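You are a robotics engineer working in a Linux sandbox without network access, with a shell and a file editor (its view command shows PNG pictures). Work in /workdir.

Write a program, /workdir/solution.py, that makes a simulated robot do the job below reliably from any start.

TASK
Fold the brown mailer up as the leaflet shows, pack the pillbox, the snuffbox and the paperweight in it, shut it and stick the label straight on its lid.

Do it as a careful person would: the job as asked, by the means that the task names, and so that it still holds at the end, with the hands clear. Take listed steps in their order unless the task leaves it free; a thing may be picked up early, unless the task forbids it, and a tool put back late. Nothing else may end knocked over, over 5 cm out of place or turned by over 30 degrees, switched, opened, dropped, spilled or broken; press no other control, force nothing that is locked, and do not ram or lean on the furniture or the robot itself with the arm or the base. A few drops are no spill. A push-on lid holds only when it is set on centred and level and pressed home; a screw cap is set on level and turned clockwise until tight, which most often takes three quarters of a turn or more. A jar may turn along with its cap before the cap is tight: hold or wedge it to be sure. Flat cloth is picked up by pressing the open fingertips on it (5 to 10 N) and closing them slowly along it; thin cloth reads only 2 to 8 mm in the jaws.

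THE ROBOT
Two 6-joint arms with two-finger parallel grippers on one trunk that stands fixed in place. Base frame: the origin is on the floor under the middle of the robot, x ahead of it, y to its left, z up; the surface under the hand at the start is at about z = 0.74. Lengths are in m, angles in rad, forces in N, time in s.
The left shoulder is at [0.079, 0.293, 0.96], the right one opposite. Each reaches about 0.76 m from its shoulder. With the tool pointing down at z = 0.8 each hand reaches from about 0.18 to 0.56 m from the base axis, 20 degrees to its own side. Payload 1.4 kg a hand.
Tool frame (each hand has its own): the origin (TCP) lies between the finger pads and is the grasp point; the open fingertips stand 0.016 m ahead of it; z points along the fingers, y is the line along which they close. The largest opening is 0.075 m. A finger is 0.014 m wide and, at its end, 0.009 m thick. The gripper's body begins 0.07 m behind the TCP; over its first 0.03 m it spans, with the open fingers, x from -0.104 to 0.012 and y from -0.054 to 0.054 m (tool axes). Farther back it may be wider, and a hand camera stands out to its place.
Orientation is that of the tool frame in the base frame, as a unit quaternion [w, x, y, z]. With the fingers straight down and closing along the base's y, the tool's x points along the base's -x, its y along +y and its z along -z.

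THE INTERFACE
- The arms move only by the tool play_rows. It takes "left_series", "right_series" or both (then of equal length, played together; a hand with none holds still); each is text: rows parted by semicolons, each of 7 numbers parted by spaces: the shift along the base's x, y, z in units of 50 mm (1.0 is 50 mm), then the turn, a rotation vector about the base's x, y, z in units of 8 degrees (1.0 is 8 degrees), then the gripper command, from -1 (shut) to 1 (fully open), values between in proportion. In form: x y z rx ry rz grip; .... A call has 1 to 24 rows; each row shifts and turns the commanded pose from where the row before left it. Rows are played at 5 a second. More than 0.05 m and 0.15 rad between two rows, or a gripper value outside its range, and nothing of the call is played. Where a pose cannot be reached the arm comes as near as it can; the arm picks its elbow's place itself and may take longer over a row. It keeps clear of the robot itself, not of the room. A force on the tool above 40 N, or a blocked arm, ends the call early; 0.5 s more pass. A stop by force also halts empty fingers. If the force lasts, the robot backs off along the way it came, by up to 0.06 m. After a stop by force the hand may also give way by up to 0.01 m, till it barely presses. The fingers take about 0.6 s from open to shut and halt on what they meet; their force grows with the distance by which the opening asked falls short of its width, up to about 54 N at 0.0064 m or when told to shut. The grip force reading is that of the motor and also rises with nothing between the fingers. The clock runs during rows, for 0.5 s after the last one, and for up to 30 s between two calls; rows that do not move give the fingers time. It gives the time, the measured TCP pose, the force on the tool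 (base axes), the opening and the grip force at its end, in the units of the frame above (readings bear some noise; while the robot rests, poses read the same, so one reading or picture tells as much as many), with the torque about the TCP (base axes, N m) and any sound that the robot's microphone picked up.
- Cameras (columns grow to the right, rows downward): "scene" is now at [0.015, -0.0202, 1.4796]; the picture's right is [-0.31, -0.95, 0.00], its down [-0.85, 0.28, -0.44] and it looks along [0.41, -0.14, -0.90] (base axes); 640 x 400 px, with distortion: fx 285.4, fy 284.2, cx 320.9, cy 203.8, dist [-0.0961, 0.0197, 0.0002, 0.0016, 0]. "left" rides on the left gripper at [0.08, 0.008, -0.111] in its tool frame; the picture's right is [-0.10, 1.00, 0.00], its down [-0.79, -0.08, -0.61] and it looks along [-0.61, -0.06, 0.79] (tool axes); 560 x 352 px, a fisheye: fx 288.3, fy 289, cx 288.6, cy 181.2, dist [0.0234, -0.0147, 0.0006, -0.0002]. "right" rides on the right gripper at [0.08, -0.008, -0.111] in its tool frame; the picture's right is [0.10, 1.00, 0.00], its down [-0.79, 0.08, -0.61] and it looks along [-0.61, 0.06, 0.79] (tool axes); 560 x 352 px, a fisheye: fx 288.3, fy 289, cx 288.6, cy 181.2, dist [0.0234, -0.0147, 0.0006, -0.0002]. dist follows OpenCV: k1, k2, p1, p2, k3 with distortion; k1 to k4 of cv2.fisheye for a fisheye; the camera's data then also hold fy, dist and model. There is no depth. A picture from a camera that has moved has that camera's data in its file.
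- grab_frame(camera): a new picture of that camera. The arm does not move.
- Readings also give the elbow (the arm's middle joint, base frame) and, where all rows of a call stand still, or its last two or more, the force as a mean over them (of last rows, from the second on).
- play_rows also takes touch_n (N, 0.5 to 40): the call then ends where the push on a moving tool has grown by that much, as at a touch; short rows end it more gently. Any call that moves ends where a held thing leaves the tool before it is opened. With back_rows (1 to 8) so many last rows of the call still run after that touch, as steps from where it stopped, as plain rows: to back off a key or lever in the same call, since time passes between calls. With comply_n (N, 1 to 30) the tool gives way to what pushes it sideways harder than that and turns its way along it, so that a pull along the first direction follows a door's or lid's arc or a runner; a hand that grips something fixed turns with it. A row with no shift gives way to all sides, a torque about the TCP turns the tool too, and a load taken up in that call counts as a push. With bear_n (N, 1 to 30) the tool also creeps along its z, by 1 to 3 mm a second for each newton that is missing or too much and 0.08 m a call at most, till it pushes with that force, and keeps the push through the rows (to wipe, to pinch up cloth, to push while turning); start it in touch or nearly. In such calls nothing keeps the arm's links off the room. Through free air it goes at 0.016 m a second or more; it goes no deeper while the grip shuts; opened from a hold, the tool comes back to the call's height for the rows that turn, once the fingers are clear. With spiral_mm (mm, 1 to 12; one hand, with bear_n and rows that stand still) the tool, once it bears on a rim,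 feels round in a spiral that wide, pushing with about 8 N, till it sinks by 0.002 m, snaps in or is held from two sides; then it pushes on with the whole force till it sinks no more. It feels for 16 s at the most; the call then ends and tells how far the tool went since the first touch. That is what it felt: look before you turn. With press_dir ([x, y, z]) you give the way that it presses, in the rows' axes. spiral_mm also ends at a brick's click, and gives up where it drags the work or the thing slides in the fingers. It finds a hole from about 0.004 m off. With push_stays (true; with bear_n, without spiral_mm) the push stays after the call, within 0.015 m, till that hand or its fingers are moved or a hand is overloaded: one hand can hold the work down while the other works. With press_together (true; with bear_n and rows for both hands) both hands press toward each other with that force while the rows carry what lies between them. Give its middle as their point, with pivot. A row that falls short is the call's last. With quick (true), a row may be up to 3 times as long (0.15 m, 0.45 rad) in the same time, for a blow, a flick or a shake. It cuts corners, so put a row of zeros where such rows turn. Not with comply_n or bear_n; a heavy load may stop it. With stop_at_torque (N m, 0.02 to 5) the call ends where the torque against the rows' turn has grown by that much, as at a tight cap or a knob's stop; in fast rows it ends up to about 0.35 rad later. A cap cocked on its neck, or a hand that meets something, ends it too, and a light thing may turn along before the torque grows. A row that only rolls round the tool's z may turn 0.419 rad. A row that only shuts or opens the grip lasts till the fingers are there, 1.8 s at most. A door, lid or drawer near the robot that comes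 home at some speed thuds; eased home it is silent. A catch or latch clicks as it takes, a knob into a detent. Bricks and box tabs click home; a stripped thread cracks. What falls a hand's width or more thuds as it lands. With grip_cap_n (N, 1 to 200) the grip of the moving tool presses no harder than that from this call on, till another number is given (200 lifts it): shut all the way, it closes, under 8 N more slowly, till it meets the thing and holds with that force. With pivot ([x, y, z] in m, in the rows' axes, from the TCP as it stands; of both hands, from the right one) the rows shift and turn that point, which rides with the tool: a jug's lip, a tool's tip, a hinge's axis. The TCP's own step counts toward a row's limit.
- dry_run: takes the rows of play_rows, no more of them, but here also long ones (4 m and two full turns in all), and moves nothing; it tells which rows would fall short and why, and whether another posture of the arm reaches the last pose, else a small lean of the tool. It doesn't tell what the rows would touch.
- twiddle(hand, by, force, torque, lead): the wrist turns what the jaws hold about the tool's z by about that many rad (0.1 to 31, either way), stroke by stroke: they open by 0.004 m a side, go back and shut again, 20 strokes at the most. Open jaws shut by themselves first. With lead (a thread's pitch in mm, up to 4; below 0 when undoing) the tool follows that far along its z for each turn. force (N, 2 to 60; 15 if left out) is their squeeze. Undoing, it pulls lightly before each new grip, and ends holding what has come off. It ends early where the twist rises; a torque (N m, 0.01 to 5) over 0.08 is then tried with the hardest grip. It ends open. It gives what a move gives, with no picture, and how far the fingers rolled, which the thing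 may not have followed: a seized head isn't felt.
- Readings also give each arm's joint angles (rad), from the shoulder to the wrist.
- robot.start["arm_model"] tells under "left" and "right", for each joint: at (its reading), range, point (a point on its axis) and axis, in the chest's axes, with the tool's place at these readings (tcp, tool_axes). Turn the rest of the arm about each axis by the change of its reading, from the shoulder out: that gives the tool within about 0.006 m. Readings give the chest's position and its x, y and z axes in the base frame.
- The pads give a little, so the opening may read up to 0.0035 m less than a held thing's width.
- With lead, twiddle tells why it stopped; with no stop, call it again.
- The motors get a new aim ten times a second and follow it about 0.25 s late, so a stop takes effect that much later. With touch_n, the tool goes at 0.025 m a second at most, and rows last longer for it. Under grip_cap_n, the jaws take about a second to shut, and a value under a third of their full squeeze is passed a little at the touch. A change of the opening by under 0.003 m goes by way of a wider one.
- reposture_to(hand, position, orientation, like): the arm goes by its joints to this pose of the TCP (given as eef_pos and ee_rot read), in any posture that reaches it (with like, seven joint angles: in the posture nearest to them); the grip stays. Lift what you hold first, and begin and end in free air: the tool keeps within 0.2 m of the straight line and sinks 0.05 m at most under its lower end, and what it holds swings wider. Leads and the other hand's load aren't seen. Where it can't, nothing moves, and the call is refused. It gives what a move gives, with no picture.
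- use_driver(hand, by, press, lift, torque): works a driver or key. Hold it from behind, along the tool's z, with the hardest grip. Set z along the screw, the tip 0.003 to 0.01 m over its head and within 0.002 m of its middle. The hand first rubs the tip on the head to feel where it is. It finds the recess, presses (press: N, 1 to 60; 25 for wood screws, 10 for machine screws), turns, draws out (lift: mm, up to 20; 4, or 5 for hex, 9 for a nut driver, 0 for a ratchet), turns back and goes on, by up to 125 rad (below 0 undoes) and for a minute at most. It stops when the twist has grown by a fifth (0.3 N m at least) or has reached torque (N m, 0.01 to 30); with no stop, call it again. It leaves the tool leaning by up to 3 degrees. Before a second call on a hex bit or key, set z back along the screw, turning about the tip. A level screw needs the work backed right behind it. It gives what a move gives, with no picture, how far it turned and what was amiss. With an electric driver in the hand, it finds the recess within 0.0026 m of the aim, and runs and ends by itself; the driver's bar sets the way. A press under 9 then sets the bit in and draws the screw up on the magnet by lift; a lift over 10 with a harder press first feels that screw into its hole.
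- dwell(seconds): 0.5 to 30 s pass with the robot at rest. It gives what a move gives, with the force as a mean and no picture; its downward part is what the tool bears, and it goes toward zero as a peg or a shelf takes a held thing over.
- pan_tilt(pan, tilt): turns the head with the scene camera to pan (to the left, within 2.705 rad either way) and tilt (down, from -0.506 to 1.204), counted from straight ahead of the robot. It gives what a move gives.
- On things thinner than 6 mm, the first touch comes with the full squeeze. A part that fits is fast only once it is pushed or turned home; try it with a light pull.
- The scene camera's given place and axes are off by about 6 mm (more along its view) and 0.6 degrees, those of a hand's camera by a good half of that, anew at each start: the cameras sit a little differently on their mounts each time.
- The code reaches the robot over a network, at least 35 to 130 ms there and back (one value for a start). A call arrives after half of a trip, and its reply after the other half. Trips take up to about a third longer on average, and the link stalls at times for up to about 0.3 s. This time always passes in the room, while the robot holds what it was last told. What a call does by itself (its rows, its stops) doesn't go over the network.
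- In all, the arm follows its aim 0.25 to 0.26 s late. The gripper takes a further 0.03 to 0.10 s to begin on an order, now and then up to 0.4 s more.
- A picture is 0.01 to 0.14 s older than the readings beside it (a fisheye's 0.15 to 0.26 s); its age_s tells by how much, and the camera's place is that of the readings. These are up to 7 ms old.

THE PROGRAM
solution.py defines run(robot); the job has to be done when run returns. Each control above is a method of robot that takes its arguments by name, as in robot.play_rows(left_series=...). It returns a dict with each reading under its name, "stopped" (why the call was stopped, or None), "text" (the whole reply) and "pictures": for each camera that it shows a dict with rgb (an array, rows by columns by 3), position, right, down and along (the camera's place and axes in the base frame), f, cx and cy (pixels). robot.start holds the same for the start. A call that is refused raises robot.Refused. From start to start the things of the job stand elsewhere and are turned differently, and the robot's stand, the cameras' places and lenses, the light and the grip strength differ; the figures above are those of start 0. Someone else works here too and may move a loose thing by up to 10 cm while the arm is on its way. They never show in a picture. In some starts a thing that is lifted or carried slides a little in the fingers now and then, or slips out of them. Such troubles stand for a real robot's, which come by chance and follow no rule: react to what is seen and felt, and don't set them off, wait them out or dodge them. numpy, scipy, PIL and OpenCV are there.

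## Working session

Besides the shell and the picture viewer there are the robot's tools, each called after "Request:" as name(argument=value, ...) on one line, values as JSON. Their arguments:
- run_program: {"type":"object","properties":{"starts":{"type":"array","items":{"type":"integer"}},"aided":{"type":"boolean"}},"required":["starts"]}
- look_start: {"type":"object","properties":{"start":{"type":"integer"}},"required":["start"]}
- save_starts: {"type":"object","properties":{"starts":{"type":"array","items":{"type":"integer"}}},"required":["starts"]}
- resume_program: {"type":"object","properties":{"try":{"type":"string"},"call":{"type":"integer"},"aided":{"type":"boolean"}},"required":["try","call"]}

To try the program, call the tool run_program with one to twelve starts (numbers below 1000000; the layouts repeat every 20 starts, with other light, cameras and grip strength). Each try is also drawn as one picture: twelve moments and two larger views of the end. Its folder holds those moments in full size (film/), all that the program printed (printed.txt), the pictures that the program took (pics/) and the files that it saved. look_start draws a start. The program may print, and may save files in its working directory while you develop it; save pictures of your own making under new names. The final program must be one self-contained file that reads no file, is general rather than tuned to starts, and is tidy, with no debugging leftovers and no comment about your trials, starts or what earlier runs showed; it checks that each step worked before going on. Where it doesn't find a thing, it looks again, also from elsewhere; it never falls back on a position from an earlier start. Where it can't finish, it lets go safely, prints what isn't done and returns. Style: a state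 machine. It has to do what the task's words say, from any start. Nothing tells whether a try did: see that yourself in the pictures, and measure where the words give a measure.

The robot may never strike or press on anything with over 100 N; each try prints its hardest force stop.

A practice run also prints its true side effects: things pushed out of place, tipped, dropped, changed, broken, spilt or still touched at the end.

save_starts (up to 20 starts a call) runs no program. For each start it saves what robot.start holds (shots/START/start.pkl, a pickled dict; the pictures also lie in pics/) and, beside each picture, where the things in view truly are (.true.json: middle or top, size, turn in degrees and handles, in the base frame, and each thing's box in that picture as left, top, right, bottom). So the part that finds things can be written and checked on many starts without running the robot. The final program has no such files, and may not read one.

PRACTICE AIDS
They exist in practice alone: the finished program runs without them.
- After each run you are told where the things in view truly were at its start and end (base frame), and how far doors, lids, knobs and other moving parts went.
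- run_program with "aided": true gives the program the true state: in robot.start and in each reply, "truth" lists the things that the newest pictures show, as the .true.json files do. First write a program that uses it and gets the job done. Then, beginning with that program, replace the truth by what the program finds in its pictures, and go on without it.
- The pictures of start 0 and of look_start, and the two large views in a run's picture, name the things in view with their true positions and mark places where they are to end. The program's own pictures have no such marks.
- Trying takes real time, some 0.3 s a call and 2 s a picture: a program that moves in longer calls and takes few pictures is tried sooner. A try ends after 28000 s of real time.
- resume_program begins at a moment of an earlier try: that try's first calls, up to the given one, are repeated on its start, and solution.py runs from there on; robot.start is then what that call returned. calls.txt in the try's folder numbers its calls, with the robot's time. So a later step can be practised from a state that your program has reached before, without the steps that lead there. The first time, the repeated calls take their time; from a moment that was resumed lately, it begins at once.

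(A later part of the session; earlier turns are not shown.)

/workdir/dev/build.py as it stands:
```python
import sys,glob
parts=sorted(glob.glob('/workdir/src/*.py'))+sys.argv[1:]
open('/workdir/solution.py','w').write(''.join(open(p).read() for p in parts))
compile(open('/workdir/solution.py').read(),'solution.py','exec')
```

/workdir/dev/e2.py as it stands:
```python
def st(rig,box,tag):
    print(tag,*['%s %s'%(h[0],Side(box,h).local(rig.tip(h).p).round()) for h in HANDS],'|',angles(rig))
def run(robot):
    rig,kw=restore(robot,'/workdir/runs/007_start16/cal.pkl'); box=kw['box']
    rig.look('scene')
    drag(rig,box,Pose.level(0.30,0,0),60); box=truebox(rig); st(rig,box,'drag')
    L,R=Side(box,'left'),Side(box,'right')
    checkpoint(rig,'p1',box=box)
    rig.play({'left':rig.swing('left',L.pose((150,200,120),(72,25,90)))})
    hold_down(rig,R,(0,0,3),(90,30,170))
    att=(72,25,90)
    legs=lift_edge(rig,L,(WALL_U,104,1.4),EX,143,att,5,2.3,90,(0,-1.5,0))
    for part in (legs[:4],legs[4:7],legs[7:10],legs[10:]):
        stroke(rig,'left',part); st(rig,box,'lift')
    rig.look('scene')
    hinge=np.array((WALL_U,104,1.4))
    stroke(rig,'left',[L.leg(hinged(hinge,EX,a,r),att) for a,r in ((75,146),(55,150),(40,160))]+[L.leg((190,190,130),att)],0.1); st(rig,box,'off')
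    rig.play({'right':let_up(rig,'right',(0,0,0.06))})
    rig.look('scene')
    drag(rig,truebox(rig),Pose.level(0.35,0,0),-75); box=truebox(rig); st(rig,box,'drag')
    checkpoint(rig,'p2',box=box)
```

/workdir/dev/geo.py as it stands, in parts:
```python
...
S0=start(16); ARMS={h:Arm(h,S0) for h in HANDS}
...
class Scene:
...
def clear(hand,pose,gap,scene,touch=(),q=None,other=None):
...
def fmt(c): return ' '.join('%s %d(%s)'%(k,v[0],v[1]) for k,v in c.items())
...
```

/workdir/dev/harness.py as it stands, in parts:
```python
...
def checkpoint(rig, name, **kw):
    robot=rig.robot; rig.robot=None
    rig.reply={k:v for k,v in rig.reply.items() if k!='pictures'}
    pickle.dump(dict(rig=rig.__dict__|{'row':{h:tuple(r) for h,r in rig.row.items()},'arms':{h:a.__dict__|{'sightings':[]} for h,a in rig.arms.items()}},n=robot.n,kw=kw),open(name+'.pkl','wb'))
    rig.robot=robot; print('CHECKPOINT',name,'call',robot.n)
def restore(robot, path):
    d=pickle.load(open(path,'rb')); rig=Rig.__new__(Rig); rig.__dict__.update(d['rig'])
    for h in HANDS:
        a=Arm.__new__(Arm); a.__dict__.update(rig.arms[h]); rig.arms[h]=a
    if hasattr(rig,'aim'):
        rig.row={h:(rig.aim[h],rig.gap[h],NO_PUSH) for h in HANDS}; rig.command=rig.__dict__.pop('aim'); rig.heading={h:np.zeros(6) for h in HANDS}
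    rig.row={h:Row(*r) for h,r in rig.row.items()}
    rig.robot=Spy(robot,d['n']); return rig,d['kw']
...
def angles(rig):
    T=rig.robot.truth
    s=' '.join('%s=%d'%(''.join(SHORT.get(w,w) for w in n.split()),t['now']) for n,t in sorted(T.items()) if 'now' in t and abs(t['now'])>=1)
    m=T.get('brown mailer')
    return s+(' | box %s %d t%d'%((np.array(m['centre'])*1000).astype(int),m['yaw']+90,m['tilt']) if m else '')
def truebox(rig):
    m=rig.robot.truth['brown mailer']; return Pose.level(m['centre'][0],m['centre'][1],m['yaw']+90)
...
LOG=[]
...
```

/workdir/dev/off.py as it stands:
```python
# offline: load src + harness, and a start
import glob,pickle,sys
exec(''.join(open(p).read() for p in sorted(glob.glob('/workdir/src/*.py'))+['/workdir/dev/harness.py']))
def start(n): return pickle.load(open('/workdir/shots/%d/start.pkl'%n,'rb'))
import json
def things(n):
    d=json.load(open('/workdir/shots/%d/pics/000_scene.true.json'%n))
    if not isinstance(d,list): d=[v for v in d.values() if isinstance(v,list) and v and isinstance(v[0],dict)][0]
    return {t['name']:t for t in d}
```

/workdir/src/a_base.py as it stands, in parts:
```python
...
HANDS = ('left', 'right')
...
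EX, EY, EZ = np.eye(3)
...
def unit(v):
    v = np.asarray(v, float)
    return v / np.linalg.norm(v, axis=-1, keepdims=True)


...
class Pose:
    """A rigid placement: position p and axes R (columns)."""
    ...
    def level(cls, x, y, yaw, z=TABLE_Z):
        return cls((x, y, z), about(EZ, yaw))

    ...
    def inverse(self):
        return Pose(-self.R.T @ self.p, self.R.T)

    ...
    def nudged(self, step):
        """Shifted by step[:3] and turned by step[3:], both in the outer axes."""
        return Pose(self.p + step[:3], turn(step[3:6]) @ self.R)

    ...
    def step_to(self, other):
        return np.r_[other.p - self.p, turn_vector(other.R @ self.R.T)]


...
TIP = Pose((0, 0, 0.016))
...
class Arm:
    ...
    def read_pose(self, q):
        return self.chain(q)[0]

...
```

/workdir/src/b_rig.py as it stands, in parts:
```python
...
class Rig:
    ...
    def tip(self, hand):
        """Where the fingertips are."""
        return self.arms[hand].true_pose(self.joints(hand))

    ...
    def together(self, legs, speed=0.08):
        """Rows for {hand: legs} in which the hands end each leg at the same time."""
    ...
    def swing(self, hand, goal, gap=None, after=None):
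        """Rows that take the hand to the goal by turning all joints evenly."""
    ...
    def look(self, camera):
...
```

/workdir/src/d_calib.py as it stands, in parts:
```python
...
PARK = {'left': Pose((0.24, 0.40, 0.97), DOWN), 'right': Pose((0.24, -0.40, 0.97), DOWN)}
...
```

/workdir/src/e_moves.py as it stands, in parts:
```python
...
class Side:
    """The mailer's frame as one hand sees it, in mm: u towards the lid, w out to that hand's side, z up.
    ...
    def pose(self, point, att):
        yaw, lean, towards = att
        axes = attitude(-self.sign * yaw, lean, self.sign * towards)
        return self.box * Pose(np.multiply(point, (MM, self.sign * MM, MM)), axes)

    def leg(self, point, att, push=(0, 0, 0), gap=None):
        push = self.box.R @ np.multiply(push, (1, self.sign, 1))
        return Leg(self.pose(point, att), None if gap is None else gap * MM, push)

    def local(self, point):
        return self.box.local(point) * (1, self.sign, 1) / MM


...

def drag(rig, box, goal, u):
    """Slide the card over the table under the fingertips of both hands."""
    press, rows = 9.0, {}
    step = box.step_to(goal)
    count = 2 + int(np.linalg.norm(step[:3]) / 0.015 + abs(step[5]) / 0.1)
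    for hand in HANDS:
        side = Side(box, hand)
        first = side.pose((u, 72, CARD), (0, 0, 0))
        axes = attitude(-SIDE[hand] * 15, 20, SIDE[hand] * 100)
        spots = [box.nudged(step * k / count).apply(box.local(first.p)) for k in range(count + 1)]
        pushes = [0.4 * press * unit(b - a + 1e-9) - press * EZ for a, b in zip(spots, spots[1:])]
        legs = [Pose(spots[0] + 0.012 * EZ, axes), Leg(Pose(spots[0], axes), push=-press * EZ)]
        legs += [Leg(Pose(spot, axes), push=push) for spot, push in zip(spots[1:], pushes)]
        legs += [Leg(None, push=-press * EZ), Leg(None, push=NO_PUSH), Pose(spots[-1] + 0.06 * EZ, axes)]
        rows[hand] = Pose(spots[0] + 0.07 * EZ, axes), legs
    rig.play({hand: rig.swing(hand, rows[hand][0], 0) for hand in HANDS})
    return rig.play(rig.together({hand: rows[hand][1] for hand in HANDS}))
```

```bash
cd /workdir && cat > dev/fake.py <<'EOF'
exec(open('/workdir/dev/geo.py').read())
class Fake:
    "offline robot: follows commands exactly"
    Refused=Exception
    def __init__(s): s.start=S0; s.rig=None; s.verbose=False
    def play_rows(s,**k):
        if s.verbose:
            for a,b in k.items(): print(a); print(np.array([[float(x) for x in r.split()] for r in b.split(';')])*[50,50,50,8,8,8,1])
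        r=dict(s.rig.reply); r['stopped']=None; r['text']=''
        for h in HANDS:
            q=s.rig.row[h].joints; T=s.rig.arms[h].read_pose(q)*TIP.inverse(); x,y,z,w=Rotation.from_matrix(T.R).as_quat()
            r[h+'_eef_pos']=T.p; r[h+'_ee_rot']=[w,x,y,z]; r[h+'_joint angles']=np.insert(q,2,0); r[h+'_finger_gap']=s.rig.row[h].gap
        return r
    def dwell(s,**k): return s.rig.reply
def fake(path):
    f=Fake(); rig,kw=restore(f,path); f.rig=rig; return rig,kw,f
EOF
python3 - <<'EOF'
exec(open('/workdir/dev/fake.py').read())
rig,kw,f=fake('/workdir/runs/007_start16/cal.pkl')
orig=rig.play
def play(rows,**k):
    f.verbose=len(LOG)==1; LOG.append(1)
    if f.verbose:
        for a,b in zip(rows['left'],rows['right']):
            sc=Scene(kw['box'],{})
            print(np.degrees(a.joints).round(),fmt(clear('left',ARMS['left'].read_pose(a.joints),0,sc,q=a.joints,other=('right',ARMS['right'].read_pose(b.joints),0,b.joints))[0]))
    return orig(rows,**k)
rig.play=play
drag(rig,kw['box'],Pose.level(0.3,0,0),60)
EOF
```

```text
   [call 54] None ['']
[28. 48. 77. 42. 73. 14.] reach 46(j4) card 99() table 121(body) block 170(cam) other 40(body)
[29. 49. 78. 39. 73. 14.] reach 48(j4) card 99() table 106(body) block 170(cam) other 40(body)
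[29. 50. 79. 37. 73. 14.] reach 50(j4) card 99() table 92(body) block 170(cam) other 39(body)
[29. 52. 80. 35. 73. 14.] reach 53(j4) card 99() table 77(body) block 169(cam) other 39(body)
[29. 52. 80. 34. 73. 14.] reach 53(j4) card 99() table 73(body) block 169(cam) other 39(body)
[29. 53. 80. 34. 73. 14.] reach 54(j4) card 99() table 69(body) block 169(link) other 39(body)
[29. 53. 80. 33. 73. 14.] reach 55(j4) card 99() table 65(body) block 166(link) other 39(body)
[28. 51. 84. 31. 73. 14.] reach 57(j4) card 99() table 65(body) block 160(cam) other 39(body)
[28. 49. 88. 29. 73. 14.] reach 58(j4) card 99() table 65(body) block 151(cam) other 38(body)
[28. 47. 92. 27. 73. 14.] reach 60(j4) card 99() table 65(body) block 143(cam) other 38(body)
[28. 45. 95. 26. 73. 14.] reach 62(j4) card 99() table 66(body) block 134(cam) other 37(body)
[28. 43. 99. 24. 73. 14.] reach 64(j4) card 99() table 66(body) block 125(cam) other 36(body)
[ 28.  42. 102.  22.  73.  14.] reach 65(j4) card 99() table 66(body) block 115(cam) other 35(body)
[ 28.  40. 105.  21.  73.  14.] reach 67(j4) card 99() table 66(body) block 106(cam) other 35(body)
[ 28.  38. 109.  19.  73.  14.] reach 66(j3) card 99() table 66(body) block 97(cam) other 34(body)
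[ 28.  37. 112.  18.  73.  14.] reach 63(j3) card 99() table 66(body) block 88(cam) other 33(body)
[ 28.  37. 112.  18.  73.  14.] reach 63(j3) card 99() table 66(body) block 88(cam) other 33(body)
[ 28.  37. 112.  18.  73.  14.] reach 63(j3) card 99() table 66(body) block 88(cam) other 33(body)
[ 28.  37. 112.  18.  73.  14.] reach 63(j3) card 99() table 66(body) block 88(cam) other 33(body)
[ 28.  37. 112.  18.  73.  14.] reach 63(j3) card 99() table 66(body) block 88(cam) other 33(body)
[ 28.  34. 111.  21.  73.  14.] reach 63(j3) card 99() table 81(body) block 88(cam) other 33(body)
[ 28.  32. 110.  24.  73.  14.] reach 64(j4) card 99() table 96(body) block 88(cam) other 33(body)
[ 28.  30. 109.  27.  73.  14.] reach 61(j4) card 99() table 111(body) block 89(cam) other 33(body)
[ 28.  29. 108.  30.  73.  14.] reach 58(j4) card 99() table 126(body) block 89(cam) other 33(body)
left_series
[[ -2.4   1.2 -16.5   0.2   0.4   0.   -1. ]
 [ -0.2   0.  -14.5   0.   -0.    0.   -1. ]
 [ -0.2   0.  -14.5   0.   -0.    0.   -1. ]
 [ -0.2   0.  -14.5   0.   -0.    0.   -1. ]
 [ -5.7   5.6 -14.3   1.5   1.1  -0.1  -1. ]
 [ -6.    5.8 -13.9   1.5   1.1  -0.1  -1. ]
 [ -6.4   6.  -13.6   1.5   1.1  -0.1  -1. ]
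 [-33.1  18.1   0.3   2.7   5.3  -0.3  -1. ]
 [ -8.6   5.7   1.3  -0.1  -0.1   0.   -1. ]
 [ -8.6   5.6   1.3  -0.1  -0.1   0.   -1. ]
 [ -8.7   5.5   1.2  -0.1  -0.1   0.   -1. ]
 [ -8.7   5.5   1.2  -0.1  -0.1   0.   -1. ]
 [ -8.7   5.4   1.2  -0.1  -0.1   0.   -1. ]
 [ -8.8   5.3   1.2  -0.1  -0.1   0.   -1. ]
 [ -8.9   5.1   1.2  -0.   -0.1   0.   -1. ]
 [ -9.    4.9   1.1  -0.   -0.1  -0.   -1. ]
 [ 28.4 -13.7   4.2  -3.   -6.    0.3  -1. ]
 [  5.1  -5.3   6.4  -1.3  -0.9   0.1  -1. ]
 [  5.   -5.2   6.6  -1.3  -0.9   0.1  -1. ]
 [  4.9  -5.1   6.8  -1.3  -0.9   0.1  -1. ]
 [  0.9  -0.3  16.5   0.1   0.1   0.   -1. ]
 [  0.1   0.1  15.1   0.    0.    0.   -1. ]
 [  0.    0.1  15.1   0.    0.    0.   -1. ]
 [  0.    0.1  15.1   0.    0.    0.   -1. ]]
right_series
[[ -2.7  -0.8 -16.3  -0.1   0.4  -0.   -1. ]
 [ -0.1   0.  -14.6  -0.   -0.   -0.   -1. ]
 [ -0.1   0.  -14.6  -0.   -0.   -0.   -1. ]
 [ -0.1   0.  -14.6  -0.   -0.   -0.   -1. ]
 [ -4.2  -3.9 -11.4  -1.1   0.7   0.1  -1. ]
 [ -4.5  -4.  -11.2  -1.1   0.7   0.1  -1. ]
 [ -4.7  -4.  -11.   -1.1   0.7   0.2  -1. ]
 [-24.1  10.5   3.9   0.7   3.7   0.4  -1. ]
 [ -5.4   3.7   0.   -0.3  -0.2   0.   -1. ]
 [ -5.6   4.3   0.3  -0.1  -0.1   0.   -1. ]
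 [ -5.7   4.5   0.3  -0.1  -0.1   0.   -1. ]
 [ -5.7   4.5   0.3  -0.1  -0.1   0.   -1. ]
 [ -5.7   4.5   0.3  -0.1  -0.1   0.   -1. ]
 [ -5.7   4.6   0.3  -0.1  -0.1   0.   -1. ]
 [ -5.7   4.6   0.2  -0.1  -0.1   0.   -1. ]
 [ -5.8   4.6   0.2  -0.1  -0.1   0.   -1. ]
 [ 17.8  -4.9  -0.7  -0.8  -3.7  -0.6  -1. ]
 [  4.5   5.1   6.4   1.3  -0.7  -0.1  -1. ]
 [  4.4   5.    6.6   1.3  -0.7  -0.1  -1. ]
 [  4.3   4.9   6.8   1.3  -0.7  -0.1  -1. ]
 [  0.8   0.2  16.6  -0.1   0.1   0.   -1. ]
 [ -0.   -0.2  15.2   0.   -0.    0.   -1. ]
 [ -0.   -0.2  15.1   0.   -0.    0.   -1. ]
 [ -0.1  -0.2  15.1   0.   -0.    0.   -1. ]]
   [call 55] None ['']
```

```bash
cd /workdir && cat > dev/e3.py <<'EOF'
def st(rig,box,tag):
    print(tag,*['%s %s F%s'%(h[0],Side(box,h).local(rig.tip(h).p).round(),np.array(rig.reply[h+'_wrist_force']).round()) for h in HANDS],'|',angles(rig))
def run(robot):
    rig,kw=restore(robot,'/workdir/runs/007_start16/cal.pkl'); box=kw['box']
    rig.look('scene')
    orig=rig.play
    def play(rows,**k):
        if len(rows['left'])!=len(rows['right']) or rows['left'][8].push[2]==0: return orig(rows,**k)
        for a,b in ((0,7),(7,9),(9,11),(11,13),(13,15),(15,17),(17,99)):
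            ok=orig({h:r[a:b] for h,r in rows.items()},**k); st(rig,truebox(rig),b)
            if not ok: return ok
    rig.play=play
    drag(rig,box,Pose.level(0.30,0,0),60); box=truebox(rig); st(rig,box,'drag')
    rig.play=orig
    drag(rig,box,Pose.level(0.36,-0.03,-10),20); box=truebox(rig); st(rig,box,'drag')
    drag(rig,box,Pose.level(0.30,0,0),20); box=truebox(rig); st(rig,box,'drag')
EOF
python3 dev/build.py dev/harness.py dev/e3.py
```

```text
(no output)
```

Request:
resume_program(try="007_start16", call=53, aided=true)

```text
start 16: the program ran to its end; ended at 100 s after 13 calls; force stops 0; side effects: none; picture: runs/026_start16/film.png
truly, at the start (base frame, m): brown mailer middle [0.369, -0.034, 0.741], turned -101.0 degrees; pillbox middle [0.295, 0.306, 0.751], turned -124.0 degrees; brown mailer inside top [0.373, -0.035, 0.743], turned -101.0 degrees; snuffbox middle [0.502, 0.289, 0.751], turned -43.0 degrees; paperweight middle [0.364, 0.264, 0.751], turned -109.0 degrees; label middle [0.346, -0.382, 0.815], turned -68.0 degrees; label feeder middle [0.388, -0.365, 0.777], turned -68.0 degrees; brown mailer left front ear middle [0.316, 0.096, 0.741], turned to -0.0 degrees (shut 90.0, open 0.0); brown mailer left inner wall middle [0.406, 0.149, 0.741], turned to -0.0 degrees (shut 90.0, open 0.0); brown mailer left wall top middle [0.4, 0.12, 0.741], turned to -0.0 degrees (shut 90.0, open 0.0); brown mailer left outer wall middle [0.394, 0.09, 0.741], turned to -0.0 degrees (shut 90.0, open 0.0); brown mailer front wall middle [0.292, -0.018, 0.741], turned to 0.0 degrees (shut 90.0, open 0.0); brown mailer left back ear middle [0.469, 0.066, 0.741], turned to 0.0 degrees (shut 90.0, open 0.0); brown mailer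 right inner wall middle [0.333, -0.217, 0.741], turned to 0.0 degrees (shut 90.0, open 0.0); brown mailer back wall middle [0.447, -0.049, 0.741], turned to -0.0 degrees (shut 90.0, open 0.0); brown mailer right wall top middle [0.339, -0.188, 0.741], turned to -0.0 degrees (shut 90.0, open 0.0)
truly, at the end (base frame, m): brown mailer middle [0.321, -0.008, 0.742], turned -92.0 degrees; pillbox middle [0.295, 0.306, 0.751], turned -124.0 degrees; brown mailer inside top [0.325, -0.008, 0.743], turned -92.0 degrees; snuffbox middle [0.502, 0.289, 0.751], turned -43.0 degrees; paperweight middle [0.364, 0.264, 0.751], turned -109.0 degrees; label middle [0.346, -0.382, 0.815], turned -68.0 degrees; brown mailer left outer wall middle [0.326, 0.118, 0.742], turned to 0.1 degrees (shut 90.0, open 0.0); brown mailer right outer wall middle [0.317, -0.134, 0.742], turned to 0.2 degrees (shut 90.0, open 0.0); brown mailer left wall top middle [0.327, 0.149, 0.742], turned to -0.1 degrees (shut 90.0, open 0.0); brown mailer left front ear middle [0.248, 0.112, 0.742], turned to 0.0 degrees (shut 90.0, open 0.0); brown mailer right wall top middle [0.315, -0.165, 0.742], turned to -0.0 degrees (shut 90.0, open 0.0); brown mailer left back ear middle [0.403, 0.106, 0.742], turned to 0.1 degrees (shut 90.0, open 0.0); brown mailer right back ear middle [0.394, -0.128, 0.742], turned to 0.6 degrees (shut 90.0, open 0.0); brown mailer right front ear middle [0.239, -0.122, 0.742], turned to 0.0 degrees (shut 90.0, open 0.0); brown mailer left inner wall middle [0.328, 0.179, 0.742], turned to -0.1 degrees (shut 90.0, open 0.0); brown mailer back wall middle [0.4, -0.011, 0.742], turned to 0.0 degrees (shut 90.0, open 0.0)
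truly, parts that move: brown mailer left front ear turns from 90 (shut) to 0 (open) degrees: -0 at the start, -0 to -0 on the way, 0 at the end; brown mailer left inner wall turns from 90 (shut) to 0 (open) degrees: -0 at the start, -0.1 to -0 on the way, -0.1 at the end; brown mailer left wall top turns from 90 (shut) to 0 (open) degrees: -0 at the start, -0.2 to -0 on the way, -0.1 at the end; brown mailer left outer wall turns from 90 (shut) to 0 (open) degrees: -0 at the start, -0 to 0.8 on the way, 0.1 at the end; brown mailer front wall turns from 90 (shut) to 0 (open) degrees: 0 at the start, 0 to 0 on the way, 0 at the end; brown mailer left back ear turns from 90 (shut) to 0 (open) degrees: 0 at the start, 0 to 0.1 on the way, 0.1 at the end; brown mailer right inner wall turns from 90 (shut) to 0 (open) degrees: 0 at the start, 0 to 0 on the way, -0 at the end; brown mailer back wall turns from 90 (shut) to 0 (open) degrees: -0 at the start, -0 to 0.1 on the way, 0 at the end
7 l [54. 74.  2.] F[-1.  1.  9.] r [54. 76.  2.] F[-2. -1. 10.] |  | box [369 -34 741] -11 t0
9 l [45. 76.  2.] F[ 2. -1.  9.] r [53. 75.  2.] F[ 4. -4.  9.] |  | box [362 -30 741] -10 t0
11 l [42. 80.  2.] F[ 4. -2. 10.] r [52. 72.  3.] F[ 5. -3. 10.] |  | box [352 -25 741] -8 t0
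13 l [37. 82.  2.] F[ 3. -2.  7.] r [49. 70.  3.] F[ 3. -4. 20.] |  | box [341 -19 741] -6 t0
15 l [35. 83.  2.] F[ 3. -1. 11.] r [47. 67.  3.] F[3. 1. 3.] |  | box [329 -12 741] -4 t0
17 l [37. 83.  3.] F[1. 1. 6.] r [49. 67.  2.] F[ 3. -1.  9.] |  | box [324  -9 741] -4 t0
99 l [28. 84. 63.] F[ 3. -1. -1.] r [41. 62. 61.] F[-0. -0. -1.] |  | box [324  -9 742] -4 t0
drag l [28. 84. 63.] F[ 3. -1. -1.] r [41. 62. 61.] F[-0. -0. -1.] |  | box [324  -9 742] -4 t0
drag l [45. 63. 61.] F[-1.  1. -0.] r [30. 81. 63.] F[1. 0. 0.] |  | box [342 -20 742] -4 t0
drag l [-3. 81. 62.] F[-0.  0. -1.] r [ 2. 66. 61.] F[ 0. -0. -1.] |  | box [321  -8 742] -2 t0
```

```bash
cd /workdir && sed -i 's/def drag(rig, box, goal, u):/def drag(rig, box, goal, u, press=9.0, pace=0.015, mu=0.4):/; s/press, rows = 9.0, {}/rows = {}/; s/np.linalg.norm(step\[:3\]) \/ 0.015 + abs(step\[5\]) \/ 0.1/(np.linalg.norm(step[:3]) + abs(step[5]) * 0.1) \/ pace/; s/0.4 \* press \* unit/mu * press * unit/' src/e_moves.py && cat > dev/e3.py <<'EOF'
def run(robot):
    rig,kw=restore(robot,'/workdir/runs/007_start16/cal.pkl'); box=kw['box']
    rig.look('scene')
    A,B=Pose.level(0.30,0,0),Pose.level(0.36,-0.03,-10)
    for press,pace,mu in ((9,0.004,0.4),(4,0.004,0.4),(16,0.004,0.4),(4,0.012,0.4),(9,0.002,0.4),(16,0.008,0.4)):
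        s=box.step_to(A); drag(rig,box,A,20,press,pace,mu); box=truebox(rig); r=box.step_to(A)
        print(press,pace,'wanted',(s[:2]*1000).round(),np.degrees(s[5]).round(),'left',(r[:2]*1000).round(),np.degrees(r[5]).round()); A,B=B,A
EOF
python3 dev/build.py dev/harness.py dev/e3.py
```

```text
(no output)
```

Request:
resume_program(try="007_start16", call=53, aided=true)

```text
start 16: the program ran to its end; ended at 124 s after 15 calls; force stops 2, the hardest at 40 N; side effects: parcel box is still touched; picture: runs/027_start16/film.png
truly, at the start (base frame, m): brown mailer middle [0.369, -0.034, 0.741], turned -101.0 degrees; pillbox middle [0.295, 0.306, 0.751], turned -124.0 degrees; brown mailer inside top [0.373, -0.035, 0.743], turned -101.0 degrees; snuffbox middle [0.502, 0.289, 0.751], turned -43.0 degrees; paperweight middle [0.364, 0.264, 0.751], turned -109.0 degrees; label middle [0.346, -0.382, 0.815], turned -68.0 degrees; label feeder middle [0.388, -0.365, 0.777], turned -68.0 degrees; brown mailer left front ear middle [0.316, 0.096, 0.741], turned to -0.0 degrees (shut 90.0, open 0.0); brown mailer left inner wall middle [0.406, 0.149, 0.741], turned to -0.0 degrees (shut 90.0, open 0.0); brown mailer left wall top middle [0.4, 0.12, 0.741], turned to -0.0 degrees (shut 90.0, open 0.0); brown mailer left outer wall middle [0.394, 0.09, 0.741], turned to -0.0 degrees (shut 90.0, open 0.0); brown mailer front wall middle [0.292, -0.018, 0.741], turned to 0.0 degrees (shut 90.0, open 0.0); brown mailer left back ear middle [0.469, 0.066, 0.741], turned to 0.0 degrees (shut 90.0, open 0.0); brown mailer right inner wall middle [0.333, -0.217, 0.741], turned to 0.0 degrees (shut 90.0, open 0.0); brown mailer back wall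 middle [0.447, -0.049, 0.741], turned to -0.0 degrees (shut 90.0, open 0.0); brown mailer right wall top middle [0.339, -0.188, 0.741], turned to -0.0 degrees (shut 90.0, open 0.0)
truly, at the end (base frame, m): brown mailer middle [0.327, -0.009, 0.741], turned -94.0 degrees; pillbox middle [0.295, 0.306, 0.751], turned -124.0 degrees; brown mailer inside top [0.331, -0.009, 0.743], turned -94.0 degrees; snuffbox middle [0.502, 0.289, 0.751], turned -43.0 degrees; paperweight middle [0.364, 0.264, 0.751], turned -109.0 degrees; label middle [0.346, -0.382, 0.815], turned -68.0 degrees; brown mailer left outer wall middle [0.336, 0.117, 0.742], turned to 0.1 degrees (shut 90.0, open 0.0); brown mailer right outer wall middle [0.318, -0.135, 0.742], turned to 0.3 degrees (shut 90.0, open 0.0); brown mailer left wall top middle [0.338, 0.148, 0.742], turned to -0.0 degrees (shut 90.0, open 0.0); brown mailer right wall top middle [0.316, -0.165, 0.742], turned to -0.0 degrees (shut 90.0, open 0.0); brown mailer right back ear middle [0.396, -0.131, 0.742], turned to 0.1 degrees (shut 90.0, open 0.0); brown mailer left back ear middle [0.412, 0.103, 0.741], turned to 0.1 degrees (shut 90.0, open 0.0); brown mailer left front ear middle [0.258, 0.113, 0.742], turned to 0.0 degrees (shut 90.0, open 0.0); brown mailer right front ear middle [0.241, -0.121, 0.742], turned to 0.1 degrees (shut 90.0, open 0.0); brown mailer left inner wall middle [0.34, 0.178, 0.742], turned to -0.0 degrees (shut 90.0, open 0.0); brown mailer right inner wall middle [0.314, -0.195, 0.742], turned to -0.0 degrees (shut 90.0, open 0.0)
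truly, parts that move: brown mailer left front ear turns from 90 (shut) to 0 (open) degrees: -0 at the start, -0 to -0 on the way, 0 at the end; brown mailer left inner wall turns from 90 (shut) to 0 (open) degrees: -0 at the start, -0 to -0 on the way, -0 at the end; brown mailer left wall top turns from 90 (shut) to 0 (open) degrees: -0 at the start, -0 to -0 on the way, -0 at the end; brown mailer left outer wall turns from 90 (shut) to 0 (open) degrees: -0 at the start, -0 to 0.6 on the way, 0.1 at the end; brown mailer front wall turns from 90 (shut) to 0 (open) degrees: 0 at the start, 0 to 0.3 on the way, 0.3 at the end; brown mailer left back ear turns from 90 (shut) to 0 (open) degrees: 0 at the start, 0 to 0.1 on the way, 0.1 at the end; brown mailer right inner wall turns from 90 (shut) to 0 (open) degrees: 0 at the start, 0 to 0 on the way, -0 at the end; brown mailer back wall turns from 90 (shut) to 0 (open) degrees: -0 at the start, -0 to 0.1 on the way, -0 at the end
9 0.004 wanted [-69.  34.] 11.0 left [-29.   8.] 6.0
4 0.004 wanted [ 31. -22.] -4.0 left [13. -9.] -4.0
   [call 61] stopped in row 16 (left hand): the force on the tool passed its limit at 40 N (the readings are from after the stop); the commanded pose is now the measured one ['stopped in row 16 (left hand): the force on the tool passed its limit at 40 N (the readings are from after the stop); the commanded pose is now the measured one']
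16 0.004 wanted [-47.  21.] 6.0 left [-43.  18.] 6.0
4 0.012 wanted [ 17. -12.] -4.0 left [13. -9.] -4.0
9 0.002 wanted [-47.  21.] 6.0 left [-27.   8.] 4.0
   [call 68] stopped in row 15 (right hand): the force on the tool passed its limit at 40 N (the readings are from after the stop); the commanded pose is now the measured one ['stopped in row 15 (right hand): the force on the tool passed its limit at 40 N (the readings are from after the stop); the commanded pose is now the measured one']
16 0.008 wanted [ 33. -22.] -6.0 left [ 33. -21.] -6.0
```

```bash
cd /workdir
python3 - <<'EOF'
p='/workdir/src/e_moves.py'; s=open(p).read()
s=s[:s.index('def drag(')]+'''def slide(rig, box, goal, u):
    """Clamp the flat card by two ears' tips between the hands and slide it to the goal."""
    att, step, legs = (0, 8, 110), box.step_to(goal), {}
    count = 1 + int(abs(step[5]) / 0.15)
    for hand in HANDS:
        first, last = Side(box, hand), Side(goal, hand)
        legs[hand] = [first.leg((u, 158, 10), att), first.leg((u, 156, 0), att, (0, 0, -1.5)),
                      first.leg((u, 148, 0), att, (0, -4, -1.5)), first.leg((u, 148, 0), att, (0, -4, 0))]
        legs[hand] += [Side(box.nudged(step * k / count), hand).leg((u, 148, 0), att, (0, -4, 0)) for k in range(1, count + 1)]
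        legs[hand] += [last.leg((u, 148, 0), att, (0, 0, -1)), last.leg((u, 156, 4), att), last.leg((u, 160, 60), att)]
    rig.play({hand: rig.swing(hand, Side(box, hand).pose((u, 158, 70), att), 0) for hand in HANDS})
    return rig.play(rig.together(legs, 0.05))
'''
open(p,'w').write(s)
EOF
cat > dev/e3.py <<'EOF'
def run(robot):
    rig,kw=restore(robot,'/workdir/runs/007_start16/cal.pkl'); box=kw['box']
    rig.look('scene')
    for A,u in ((Pose.level(0.30,0,0),72),(Pose.level(0.26,0.02,-20),72),(Pose.level(0.34,-0.03,10),72),(Pose.level(0.30,0,0),72),(Pose.level(0.35,0,0),-72),(Pose.level(0.30,0,0),-72)):
        s=box.step_to(A); slide(rig,box,A,u); box=truebox(rig); r=box.step_to(A)
        print('wanted',(s[:2]*1000).round(),np.degrees(s[5]).round(),'left',(r[:2]*1000).round(),np.degrees(r[5]).round(),angles(rig))
    checkpoint(rig,'p1',box=box)
EOF
python3 dev/build.py dev/harness.py dev/e3.py
```

```text
(no output)
```

Request:
resume_program(try="007_start16", call=53, aided=true)

```text
start 16: the program ran to its end; ended at 121 s after 17 calls; force stops 0; side effects: none; picture: runs/028_start16/film.png
truly, at the start (base frame, m): brown mailer middle [0.369, -0.034, 0.741], turned -101.0 degrees; pillbox middle [0.295, 0.306, 0.751], turned -124.0 degrees; brown mailer inside top [0.373, -0.035, 0.743], turned -101.0 degrees; snuffbox middle [0.502, 0.289, 0.751], turned -43.0 degrees; paperweight middle [0.364, 0.264, 0.751], turned -109.0 degrees; label middle [0.346, -0.382, 0.815], turned -68.0 degrees; label feeder middle [0.388, -0.365, 0.777], turned -68.0 degrees; brown mailer left front ear middle [0.316, 0.096, 0.741], turned to -0.0 degrees (shut 90.0, open 0.0); brown mailer left inner wall middle [0.406, 0.149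, 0.741], turned to -0.0 degrees (shut 90.0, open 0.0); brown mailer left wall top middle [0.4, 0.12, 0.741], turned to -0.0 degrees (shut 90.0, open 0.0); brown mailer left outer wall middle [0.394, 0.09, 0.741], turned to -0.0 degrees (shut 90.0, open 0.0); brown mailer front wall middle [0.292, -0.018, 0.741], turned to 0.0 degrees (shut 90.0, open 0.0); brown mailer left back ear middle [0.469, 0.066, 0.741], turned to 0.0 degrees (shut 90.0, open 0.0); brown mailer right inner wall middle [0.333, -0.217, 0.741], turned to 0.0 degrees (shut 90.0, open 0.0); brown mailer back wall middle [0.447, -0.049, 0.741], turned to -0.0 degrees (shut 90.0, open 0.0); brown mailer right wall top middle [0.339, -0.188, 0.741], turned to -0.0 degrees (shut 90.0, open 0.0)
truly, at the end (base frame, m): brown mailer middle [0.321, -0.039, 0.742], turned -89.0 degrees; pillbox middle [0.295, 0.306, 0.751], turned -124.0 degrees; brown mailer inside top [0.325, -0.039, 0.743], turned -89.0 degrees; snuffbox middle [0.502, 0.289, 0.751], turned -43.0 degrees; paperweight middle [0.364, 0.264, 0.751], turned -109.0 degrees; label middle [0.346, -0.382, 0.815], turned -68.0 degrees; brown mailer right front ear middle [0.245, -0.157, 0.742], turned to 0.0 degrees (shut 90.0, open 0.0); brown mailer left front ear middle [0.242, 0.077, 0.742], turned to 0.1 degrees (shut 90.0, open 0.0); brown mailer right wall top middle [0.323, -0.196, 0.742], turned to 0.0 degrees (shut 90.0, open 0.0); brown mailer left wall top middle [0.319, 0.118, 0.742], turned to -0.1 degrees (shut 90.0, open 0.0); brown mailer left inner wall middle [0.319, 0.148, 0.742], turned to 0.1 degrees (shut 90.0, open 0.0); brown mailer right inner wall middle [0.323, -0.226, 0.742], turned to -0.0 degrees (shut 90.0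, open 0.0); brown mailer right outer wall middle [0.322, -0.165, 0.742], turned to 0.0 degrees (shut 90.0, open 0.0); brown mailer left outer wall middle [0.32, 0.087, 0.742], turned to 0.0 degrees (shut 90.0, open 0.0); brown mailer right back ear middle [0.4, -0.156, 0.742], turned to 0.0 degrees (shut 90.0, open 0.0); brown mailer front wall middle [0.242, -0.04, 0.742], turned to 0.0 degrees (shut 90.0, open 0.0)
truly, parts that move: brown mailer left front ear turns from 90 (shut) to 0 (open) degrees: -0 at the start, -0 to 0.1 on the way, 0.1 at the end; brown mailer left inner wall turns from 90 (shut) to 0 (open) degrees: -0 at the start, -0 to 0.1 on the way, 0.1 at the end; brown mailer left wall top turns from 90 (shut) to 0 (open) degrees: -0 at the start, -0.1 to -0 on the way, -0.1 at the end; brown mailer left outer wall turns from 90 (shut) to 0 (open) degrees: -0 at the start, -0 to -0 on the way, 0 at the end; brown mailer front wall turns from 90 (shut) to 0 (open) degrees: 0 at the start, 0 to 0 on the way, 0 at the end; brown mailer left back ear turns from 90 (shut) to 0 (open) degrees: 0 at the start, 0 to 0.1 on the way, 0.1 at the end; brown mailer right inner wall turns from 90 (shut) to 0 (open) degrees: 0 at the start, 0 to 0 on the way, -0 at the end; brown mailer back wall turns from 90 (shut) to 0 (open) degrees: -0 at the start, -0 to -0 on the way, 0 at the end
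wanted [-69.  34.] 11.0 left [-38.  39.] 1.0  | box [338 -39 742] -1 t0
wanted [-78.  59.] -19.0 left [-66.  67.] -21.0  | box [326 -47 742] 1 t0
wanted [14. 17.] 9.0 left [12. 18.] 8.0  | box [328 -48 742] 2 t0
wanted [-28.  48.] -2.0 left [-21.  39.] -1.0  | box [321 -39 742] 1 t0
   [call 68] None ["left hand out of reach, approached as far as the arm can: row 9 (row 9: the arm would meet the robot's body; short by 0.006 m and 0.0 rad)", "right hand out of reach, approached as far as the arm can: row 9 (row 9: the arm would meet the robot's body; short by 0.004 m and 0.0 rad)"]
wanted [29. 39.] -1.0 left [29. 39.] -1.0  | box [321 -39 742] 1 t0
   [call 70] None ["left hand out of reach, approached as far as the arm can: row 8 (row 8: the arm would meet the robot's body; short by 0.006 m and 0.0 rad)", "right hand out of reach, approached as far as the arm can: row 8 (row 8: the arm would meet the robot's body; short by 0.004 m and 0.0 rad)"]
wanted [-21.  39.] -1.0 left [-21.  39.] -1.0  | box [321 -39 742] 1 t0
CHECKPOINT p1 call 70
```

```bash
cd /workdir && cat > dev/e3.py <<'EOF'
def st(rig,box,tag):
    print(tag,*['%s %s F%s'%(h[0],Side(box,h).local(rig.tip(h).p).round(1),np.array(rig.reply[h+'_wrist_force']).round()) for h in HANDS],'|',angles(rig))
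def run(robot):
    rig,kw=restore(robot,'/workdir/runs/007_start16/cal.pkl'); box=kw['box']
    rig.look('scene')
    for goal,u,att,dn in ((Pose.level(0.30,0,0),72,(0,0,110),2),(Pose.level(0.36,-0.03,-10),72,(30,0,110),1)):
        step=box.step_to(goal)
        def go(b,p,push,tag):
            rig.play(rig.together({h:[Side(b,h).leg(p,att,push)] for h in HANDS},0.04)); st(rig,truebox(rig),tag)
        rig.play({hand: rig.swing(hand, Side(box, hand).pose((u, 158, 70), att), 0) for hand in HANDS})
        go(box,(u,158,10),(0,0,0),'a'); go(box,(u,156,0),(0,0,-dn),'b'); go(box,(u,148,0),(0,-5,-dn),'c')
        for k in (1,2,3): go(box.nudged(step*k/3),(u,148,0),(0,-5,-dn),k)
        go(goal,(u,148,0),(0,0,-1),'rel'); go(goal,(u,158,40),(0,0,0),'up'); box=truebox(rig)
EOF
python3 dev/build.py dev/harness.py dev/e3.py
```

```text
(no output)
```

Request:
resume_program(try="007_start16", call=53, aided=true)

```text
start 16: the program ran to its end; ended at 104 s after 19 calls; force stops 0; side effects: none; picture: runs/029_start16/film.png
truly, at the start (base frame, m): brown mailer middle [0.369, -0.034, 0.741], turned -101.0 degrees; pillbox middle [0.295, 0.306, 0.751], turned -124.0 degrees; brown mailer inside top [0.373, -0.035, 0.743], turned -101.0 degrees; snuffbox middle [0.502, 0.289, 0.751], turned -43.0 degrees; paperweight middle [0.364, 0.264, 0.751], turned -109.0 degrees; label middle [0.346, -0.382, 0.815], turned -68.0 degrees; label feeder middle [0.388, -0.365, 0.777], turned -68.0 degrees; brown mailer left front ear middle [0.316, 0.096, 0.741], turned to -0.0 degrees (shut 90.0, open 0.0); brown mailer left inner wall middle [0.406, 0.149, 0.741], turned to -0.0 degrees (shut 90.0, open 0.0); brown mailer left wall top middle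 [0.4, 0.12, 0.741], turned to -0.0 degrees (shut 90.0, open 0.0); brown mailer left outer wall middle [0.394, 0.09, 0.741], turned to -0.0 degrees (shut 90.0, open 0.0); brown mailer front wall middle [0.292, -0.018, 0.741], turned to 0.0 degrees (shut 90.0, open 0.0); brown mailer left back ear middle [0.469, 0.066, 0.741], turned to 0.0 degrees (shut 90.0, open 0.0); brown mailer right inner wall middle [0.333, -0.217, 0.741], turned to 0.0 degrees (shut 90.0, open 0.0); brown mailer back wall middle [0.447, -0.049, 0.741], turned to -0.0 degrees (shut 90.0, open 0.0); brown mailer right wall top middle [0.339, -0.188, 0.741], turned to -0.0 degrees (shut 90.0, open 0.0)
truly, at the end (base frame, m): brown mailer middle [0.356, -0.031, 0.742], turned -98.0 degrees; pillbox middle [0.295, 0.306, 0.751], turned -124.0 degrees; brown mailer inside top [0.36, -0.032, 0.743], turned -98.0 degrees; snuffbox middle [0.502, 0.289, 0.751], turned -43.0 degrees; paperweight middle [0.364, 0.264, 0.751], turned -109.0 degrees; label middle [0.346, -0.382, 0.815], turned -68.0 degrees; brown mailer left back ear middle [0.449, 0.075, 0.742], turned to 1.0 degrees (shut 90.0, open 0.0); brown mailer right back ear middle [0.417, -0.158, 0.742], turned to 0.4 degrees (shut 90.0, open 0.0); brown mailer right wall top middle [0.335, -0.187, 0.742], turned to -0.0 degrees (shut 90.0, open 0.0); brown mailer right inner wall middle [0.331, -0.216, 0.742], turned to -0.0 degrees (shut 90.0, open 0.0); brown mailer right outer wall middle [0.339, -0.156, 0.742], turned to 0.0 degrees (shut 90.0, open 0.0); brown mailer left wall top middle [0.377, 0.124, 0.742], turned to 0.0 degrees (shut 90.0, open 0.0); brown mailer left inner wall middle [0.381, 0.154, 0.742], turned to 0.0 degrees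 (shut 90.0, open 0.0); brown mailer left outer wall middle [0.373, 0.094, 0.742], turned to 0.0 degrees (shut 90.0, open 0.0); brown mailer left lid wing middle [0.526, 0.054, 0.742], turned to 0.0 degrees (shut 90.0, open 0.0); brown mailer right lid wing middle [0.497, -0.158, 0.742], turned to 0.0 degrees (shut 90.0, open 0.0)
truly, parts that move: brown mailer left front ear turns from 90 (shut) to 0 (open) degrees: -0 at the start, -0 to -0 on the way, -0 at the end; brown mailer left inner wall turns from 90 (shut) to 0 (open) degrees: -0 at the start, -0 to -0 on the way, 0 at the end; brown mailer left wall top turns from 90 (shut) to 0 (open) degrees: -0 at the start, -0 to -0 on the way, 0 at the end; brown mailer left outer wall turns from 90 (shut) to 0 (open) degrees: -0 at the start, -0 to -0 on the way, 0 at the end; brown mailer front wall turns from 90 (shut) to 0 (open) degrees: 0 at the start, 0 to 0 on the way, 0 at the end; brown mailer left back ear turns from 90 (shut) to 0 (open) degrees: 0 at the start, 0 to 1 on the way, 1 at the end; brown mailer right inner wall turns from 90 (shut) to 0 (open) degrees: 0 at the start, 0 to 0 on the way, -0 at the end; brown mailer back wall turns from 90 (shut) to 0 (open) degrees: -0 at the start, -0 to -0 on the way, -0 at the end
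a l [ 71.5 156.6  10.6] F[-3.  1.  0.] r [ 70.1 156.3   9.3] F[-2.  0.  2.] |  | box [369 -34 741] -11 t0
b l [ 69.3 155.3  -0.7] F[-2.  2.  2.] r [ 69.6 156.   -1.6] F[-1.  0.  3.] |  | box [369 -34 741] -11 t0
c l [ 69.2 147.   -0.5] F[-2.  6.  1.] r [ 71.7 146.8  -1.1] F[-2. -6.  3.] |  | box [370 -33 742] -11 t0
1 l [ 68.9 148.2   0.1] F[4. 2. 2.] r [ 70.7 146.7  -1.1] F[ 1. -6.  3.] |  | box [359 -27 742] -9 t0
2 l [ 68.4 148.2   0.1] F[5. 3. 1.] r [ 72.4 146.6  -0.8] F[-1. -5.  2.] |  | box [337 -15 742] -6 t0
3 l [ 69.3 147.3  -0.5] F[3. 2. 2.] r [ 71.5 147.8  -0.6] F[ 2. -6.  3.] |  | box [316  -4 742] -2 t0
rel l [ 64.4 151.1  -0.6] F[ 1. -0.  2.] r [ 70.4 149.9  -1. ] F[ 2. -1.  1.] |  | box [314  -2 742] -2 t0
up l [ 55.  163.   38.5] F[-1. -1.  0.] r [ 65.5 156.2  38.9] F[-2.  1. -1.] |  | box [311  -1 742] -2 t0
a l [ 70.9 156.9   9.8] F[0. 0. 0.] r [ 69.5 157.2  10.5] F[ 0. -0.  1.] |  | box [311  -1 742] -2 t0
b l [ 70.6 155.9  -1.2] F[-0.  1.  2.] r [ 69.  156.3  -1.6] F[-1.  0.  3.] |  | box [311  -1 742] -2 t0
c l [ 73.3 149.2  -1. ] F[2. 5. 1.] r [ 68.6 149.5  -1. ] F[ 0. -4. -0.] |  | box [311   0 742] -1 t0
1 l [ 72.8 150.3  -0.8] F[-2.  6.  0.] r [ 70.  148.8  -1.2] F[-2. -5. -0.] |  | box [325 -11 741] -3 t0
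2 l [ 72.5 150.   -0.9] F[-1.  6.  2.] r [ 70.  148.9  -1.2] F[ 0. -4.  2.] |  | box [340 -20 742] -5 t0
3 l [ 74.8 149.6  -0.3] F[-2.  5.  1.] r [ 68.4 149.4  -1.3] F[-1. -4. -0.] |  | box [356 -31 742] -7 t0
rel l [ 75.3 151.5  -0.3] F[-3.  2.  2.] r [ 68.9 152.8  -1. ] F[-0.  0.  0.] |  | box [356 -31 742] -7 t0
up l [ 82.2 159.6  37.9] F[ 0. -0. -2.] r [ 69.3 161.   38.4] F[-1.  0. -1.] | LBe=1 | box [356 -31 742] -8 t0
```

```bash
cd /workdir && python3 - <<'EOF'
p='/workdir/src/e_moves.py'; s=open(p).read()
s=s[:s.index('def slide(')]+'''def slide(rig, box, goal, u, w):
    """Clamp the flat card by two opposite edges between the hands and slide it to the goal."""
    att, step, legs = (20, 3, 90), box.step_to(goal), {}
    count = 1 + int(abs(step[5]) / 0.15)
    for hand in HANDS:
        way = [Side(box.nudged(step * k / count), hand) for k in range(count + 1)]
        first, last = way[0], way[-1]
        clamps = [side.leg((u, w + 5, -1), att, (0, -5, -1.5)) for side in way]
        rubs = [1.5 * unit(b.pose.p - a.pose.p + 1e-9) for a, b in zip(clamps, clamps[1:])]
        legs[hand] = [first.leg((u, w + 15, 10), att), first.leg((u, w + 13, -1), att, -1.5 * EZ), clamps[0]]
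        legs[hand] += [clamp._replace(push=clamp.push + rub) for clamp, rub in zip(clamps, rubs[:1] + rubs)]
        legs[hand] += [clamps[-1], last.leg((u, w + 8, 0), att), last.leg((u, w + 18, 4), att), last.leg((u, w + 20, 60), att)]
    rig.play({hand: rig.swing(hand, Side(box, hand).pose((u, w + 15, 70), att), 0) for hand in HANDS})
    return rig.play(rig.together(legs, 0.05))
'''
open(p,'w').write(s)
p='/workdir/dev/e2.py'; s=open(p).read()
s=s.replace("drag(rig,box,Pose.level(0.30,0,0),60)","slide(rig,box,Pose.level(0.30,0,0),72,143)").replace("drag(rig,truebox(rig),Pose.level(0.35,0,0),-75)","rig.play({h:rig.swing(h,PARK[h]) for h in HANDS}); slide(rig,truebox(rig),Pose.level(0.35,0,0),-25,214)")
open(p,'w').write(s)
EOF
python3 dev/build.py dev/harness.py dev/e2.py
```

```text
(no output)
```

Request:
resume_program(try="007_start16", call=53, aided=true)

```text
start 16: the program ran to its end; ended at 126 s after 20 calls; force stops 0; side effects: none; picture: runs/030_start16/film.png
truly, at the start (base frame, m): brown mailer middle [0.369, -0.034, 0.741], turned -101.0 degrees; pillbox middle [0.295, 0.306, 0.751], turned -124.0 degrees; brown mailer inside top [0.373, -0.035, 0.743], turned -101.0 degrees; snuffbox middle [0.502, 0.289, 0.751], turned -43.0 degrees; paperweight middle [0.364, 0.264, 0.751], turned -109.0 degrees; label middle [0.346, -0.382, 0.815], turned -68.0 degrees; label feeder middle [0.388, -0.365, 0.777], turned -68.0 degrees; brown mailer left front ear middle [0.316, 0.096, 0.741], turned to -0.0 degrees (shut 90.0, open 0.0); brown mailer left inner wall middle [0.406, 0.149, 0.741], turned to -0.0 degrees (shut 90.0, open 0.0); brown mailer left wall top middle [0.4, 0.12, 0.741], turned to -0.0 degrees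 (shut 90.0, open 0.0); brown mailer left outer wall middle [0.394, 0.09, 0.741], turned to -0.0 degrees (shut 90.0, open 0.0); brown mailer front wall middle [0.292, -0.018, 0.741], turned to 0.0 degrees (shut 90.0, open 0.0); brown mailer left back ear middle [0.469, 0.066, 0.741], turned to 0.0 degrees (shut 90.0, open 0.0); brown mailer right inner wall middle [0.333, -0.217, 0.741], turned to 0.0 degrees (shut 90.0, open 0.0); brown mailer back wall middle [0.447, -0.049, 0.741], turned to -0.0 degrees (shut 90.0, open 0.0); brown mailer right wall top middle [0.339, -0.188, 0.741], turned to -0.0 degrees (shut 90.0, open 0.0)
truly, at the end (base frame, m): brown mailer middle [0.35, 0.003, 0.745], turned -89.0 degrees; pillbox middle [0.295, 0.306, 0.751], turned -124.0 degrees; brown mailer inside top [0.354, 0.003, 0.747], turned -89.0 degrees; snuffbox middle [0.502, 0.289, 0.751], turned -43.0 degrees; paperweight middle [0.364, 0.264, 0.751], turned -109.0 degrees; label middle [0.346, -0.382, 0.815], turned -68.0 degrees; brown mailer left inner wall middle [0.348, 0.19, 0.745], turned to -0.1 degrees (shut 90.0, open 0.0); brown mailer right inner wall middle [0.353, -0.184, 0.746], turned to -0.1 degrees (shut 90.0, open 0.0); brown mailer left wall top middle [0.348, 0.16, 0.745], turned to -0.3 degrees (shut 90.0, open 0.0); brown mailer right wall top middle [0.352, -0.154, 0.746], turned to -0.1 degrees (shut 90.0, open 0.0); brown mailer left outer wall middle [0.348, 0.129, 0.745], turned to -0.0 degrees (shut 90.0, open 0.0); brown mailer right outer wall middle [0.352, -0.123, 0.745], turned to 0.5 degrees (shut 90.0, open 0.0); brown mailer right front ear middle [0.274, -0.116, 0.751], turned to 0.0 degrees (shut 90.0, open 0.0); brown mailer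 left front ear middle [0.271, 0.119, 0.751], turned to 0.0 degrees (shut 90.0, open 0.0); label feeder middle [0.388, -0.365, 0.777], turned -68.0 degrees; brown mailer left back ear middle [0.426, 0.121, 0.742], turned to 0.3 degrees (shut 90.0, open 0.0)
truly, parts that move: brown mailer left front ear turns from 90 (shut) to 0 (open) degrees: -0 at the start, -0 to -0 on the way, 0 at the end; brown mailer left inner wall turns from 90 (shut) to 0 (open) degrees: -0 at the start, -0.1 to -0 on the way, -0.1 at the end; brown mailer left wall top turns from 90 (shut) to 0 (open) degrees: -0 at the start, -0.3 to -0 on the way, -0.3 at the end; brown mailer left outer wall turns from 90 (shut) to 0 (open) degrees: -0 at the start, -0 to -0 on the way, -0 at the end; brown mailer front wall turns from 90 (shut) to 0 (open) degrees: 0 at the start, 0 to 0 on the way, 0 at the end; brown mailer left back ear turns from 90 (shut) to 0 (open) degrees: 0 at the start, 0 to 0.3 on the way, 0.3 at the end; brown mailer right inner wall turns from 90 (shut) to 0 (open) degrees: 0 at the start, -0.1 to 0 on the way, -0.1 at the end; brown mailer back wall turns from 90 (shut) to 0 (open) degrees: -0 at the start, -0 to 27.4 on the way, 5.3 at the end
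drag l [ 64. 166.  59.] r [ 69. 164.  58.] |  | box [305   0 741] -1 t0
CHECKPOINT p1 call 57
  start [ 3.4 -0.5  0.5]
lift l [194. 103.  35.] r [-2.  1.  1.] | B=8 Llidw=5 lid=6 | box [305   0 741] -1 t0
lift l [168. 103.  86.] r [-2.  1.  1.] | B=27 Llidw=10 lid=12 | box [305   0 741] -1 t0
lift l [ 81. 110. 116.] r [-2.  1.  1.] | B=5 | box [305   0 741] -1 t0
lift l [ 30. 113. 130.] r [-2.  2.  0.] | B=5 | box [305   0 741] -1 t0
off l [189. 190. 130.] r [-3.  3. -0.] | B=5 | box [305   0 741] -1 t0
drag l [-21. 233.  60.] r [-28. 236.  60.] |  | box [350   3 745] 1 t4
CHECKPOINT p2 call 73
```

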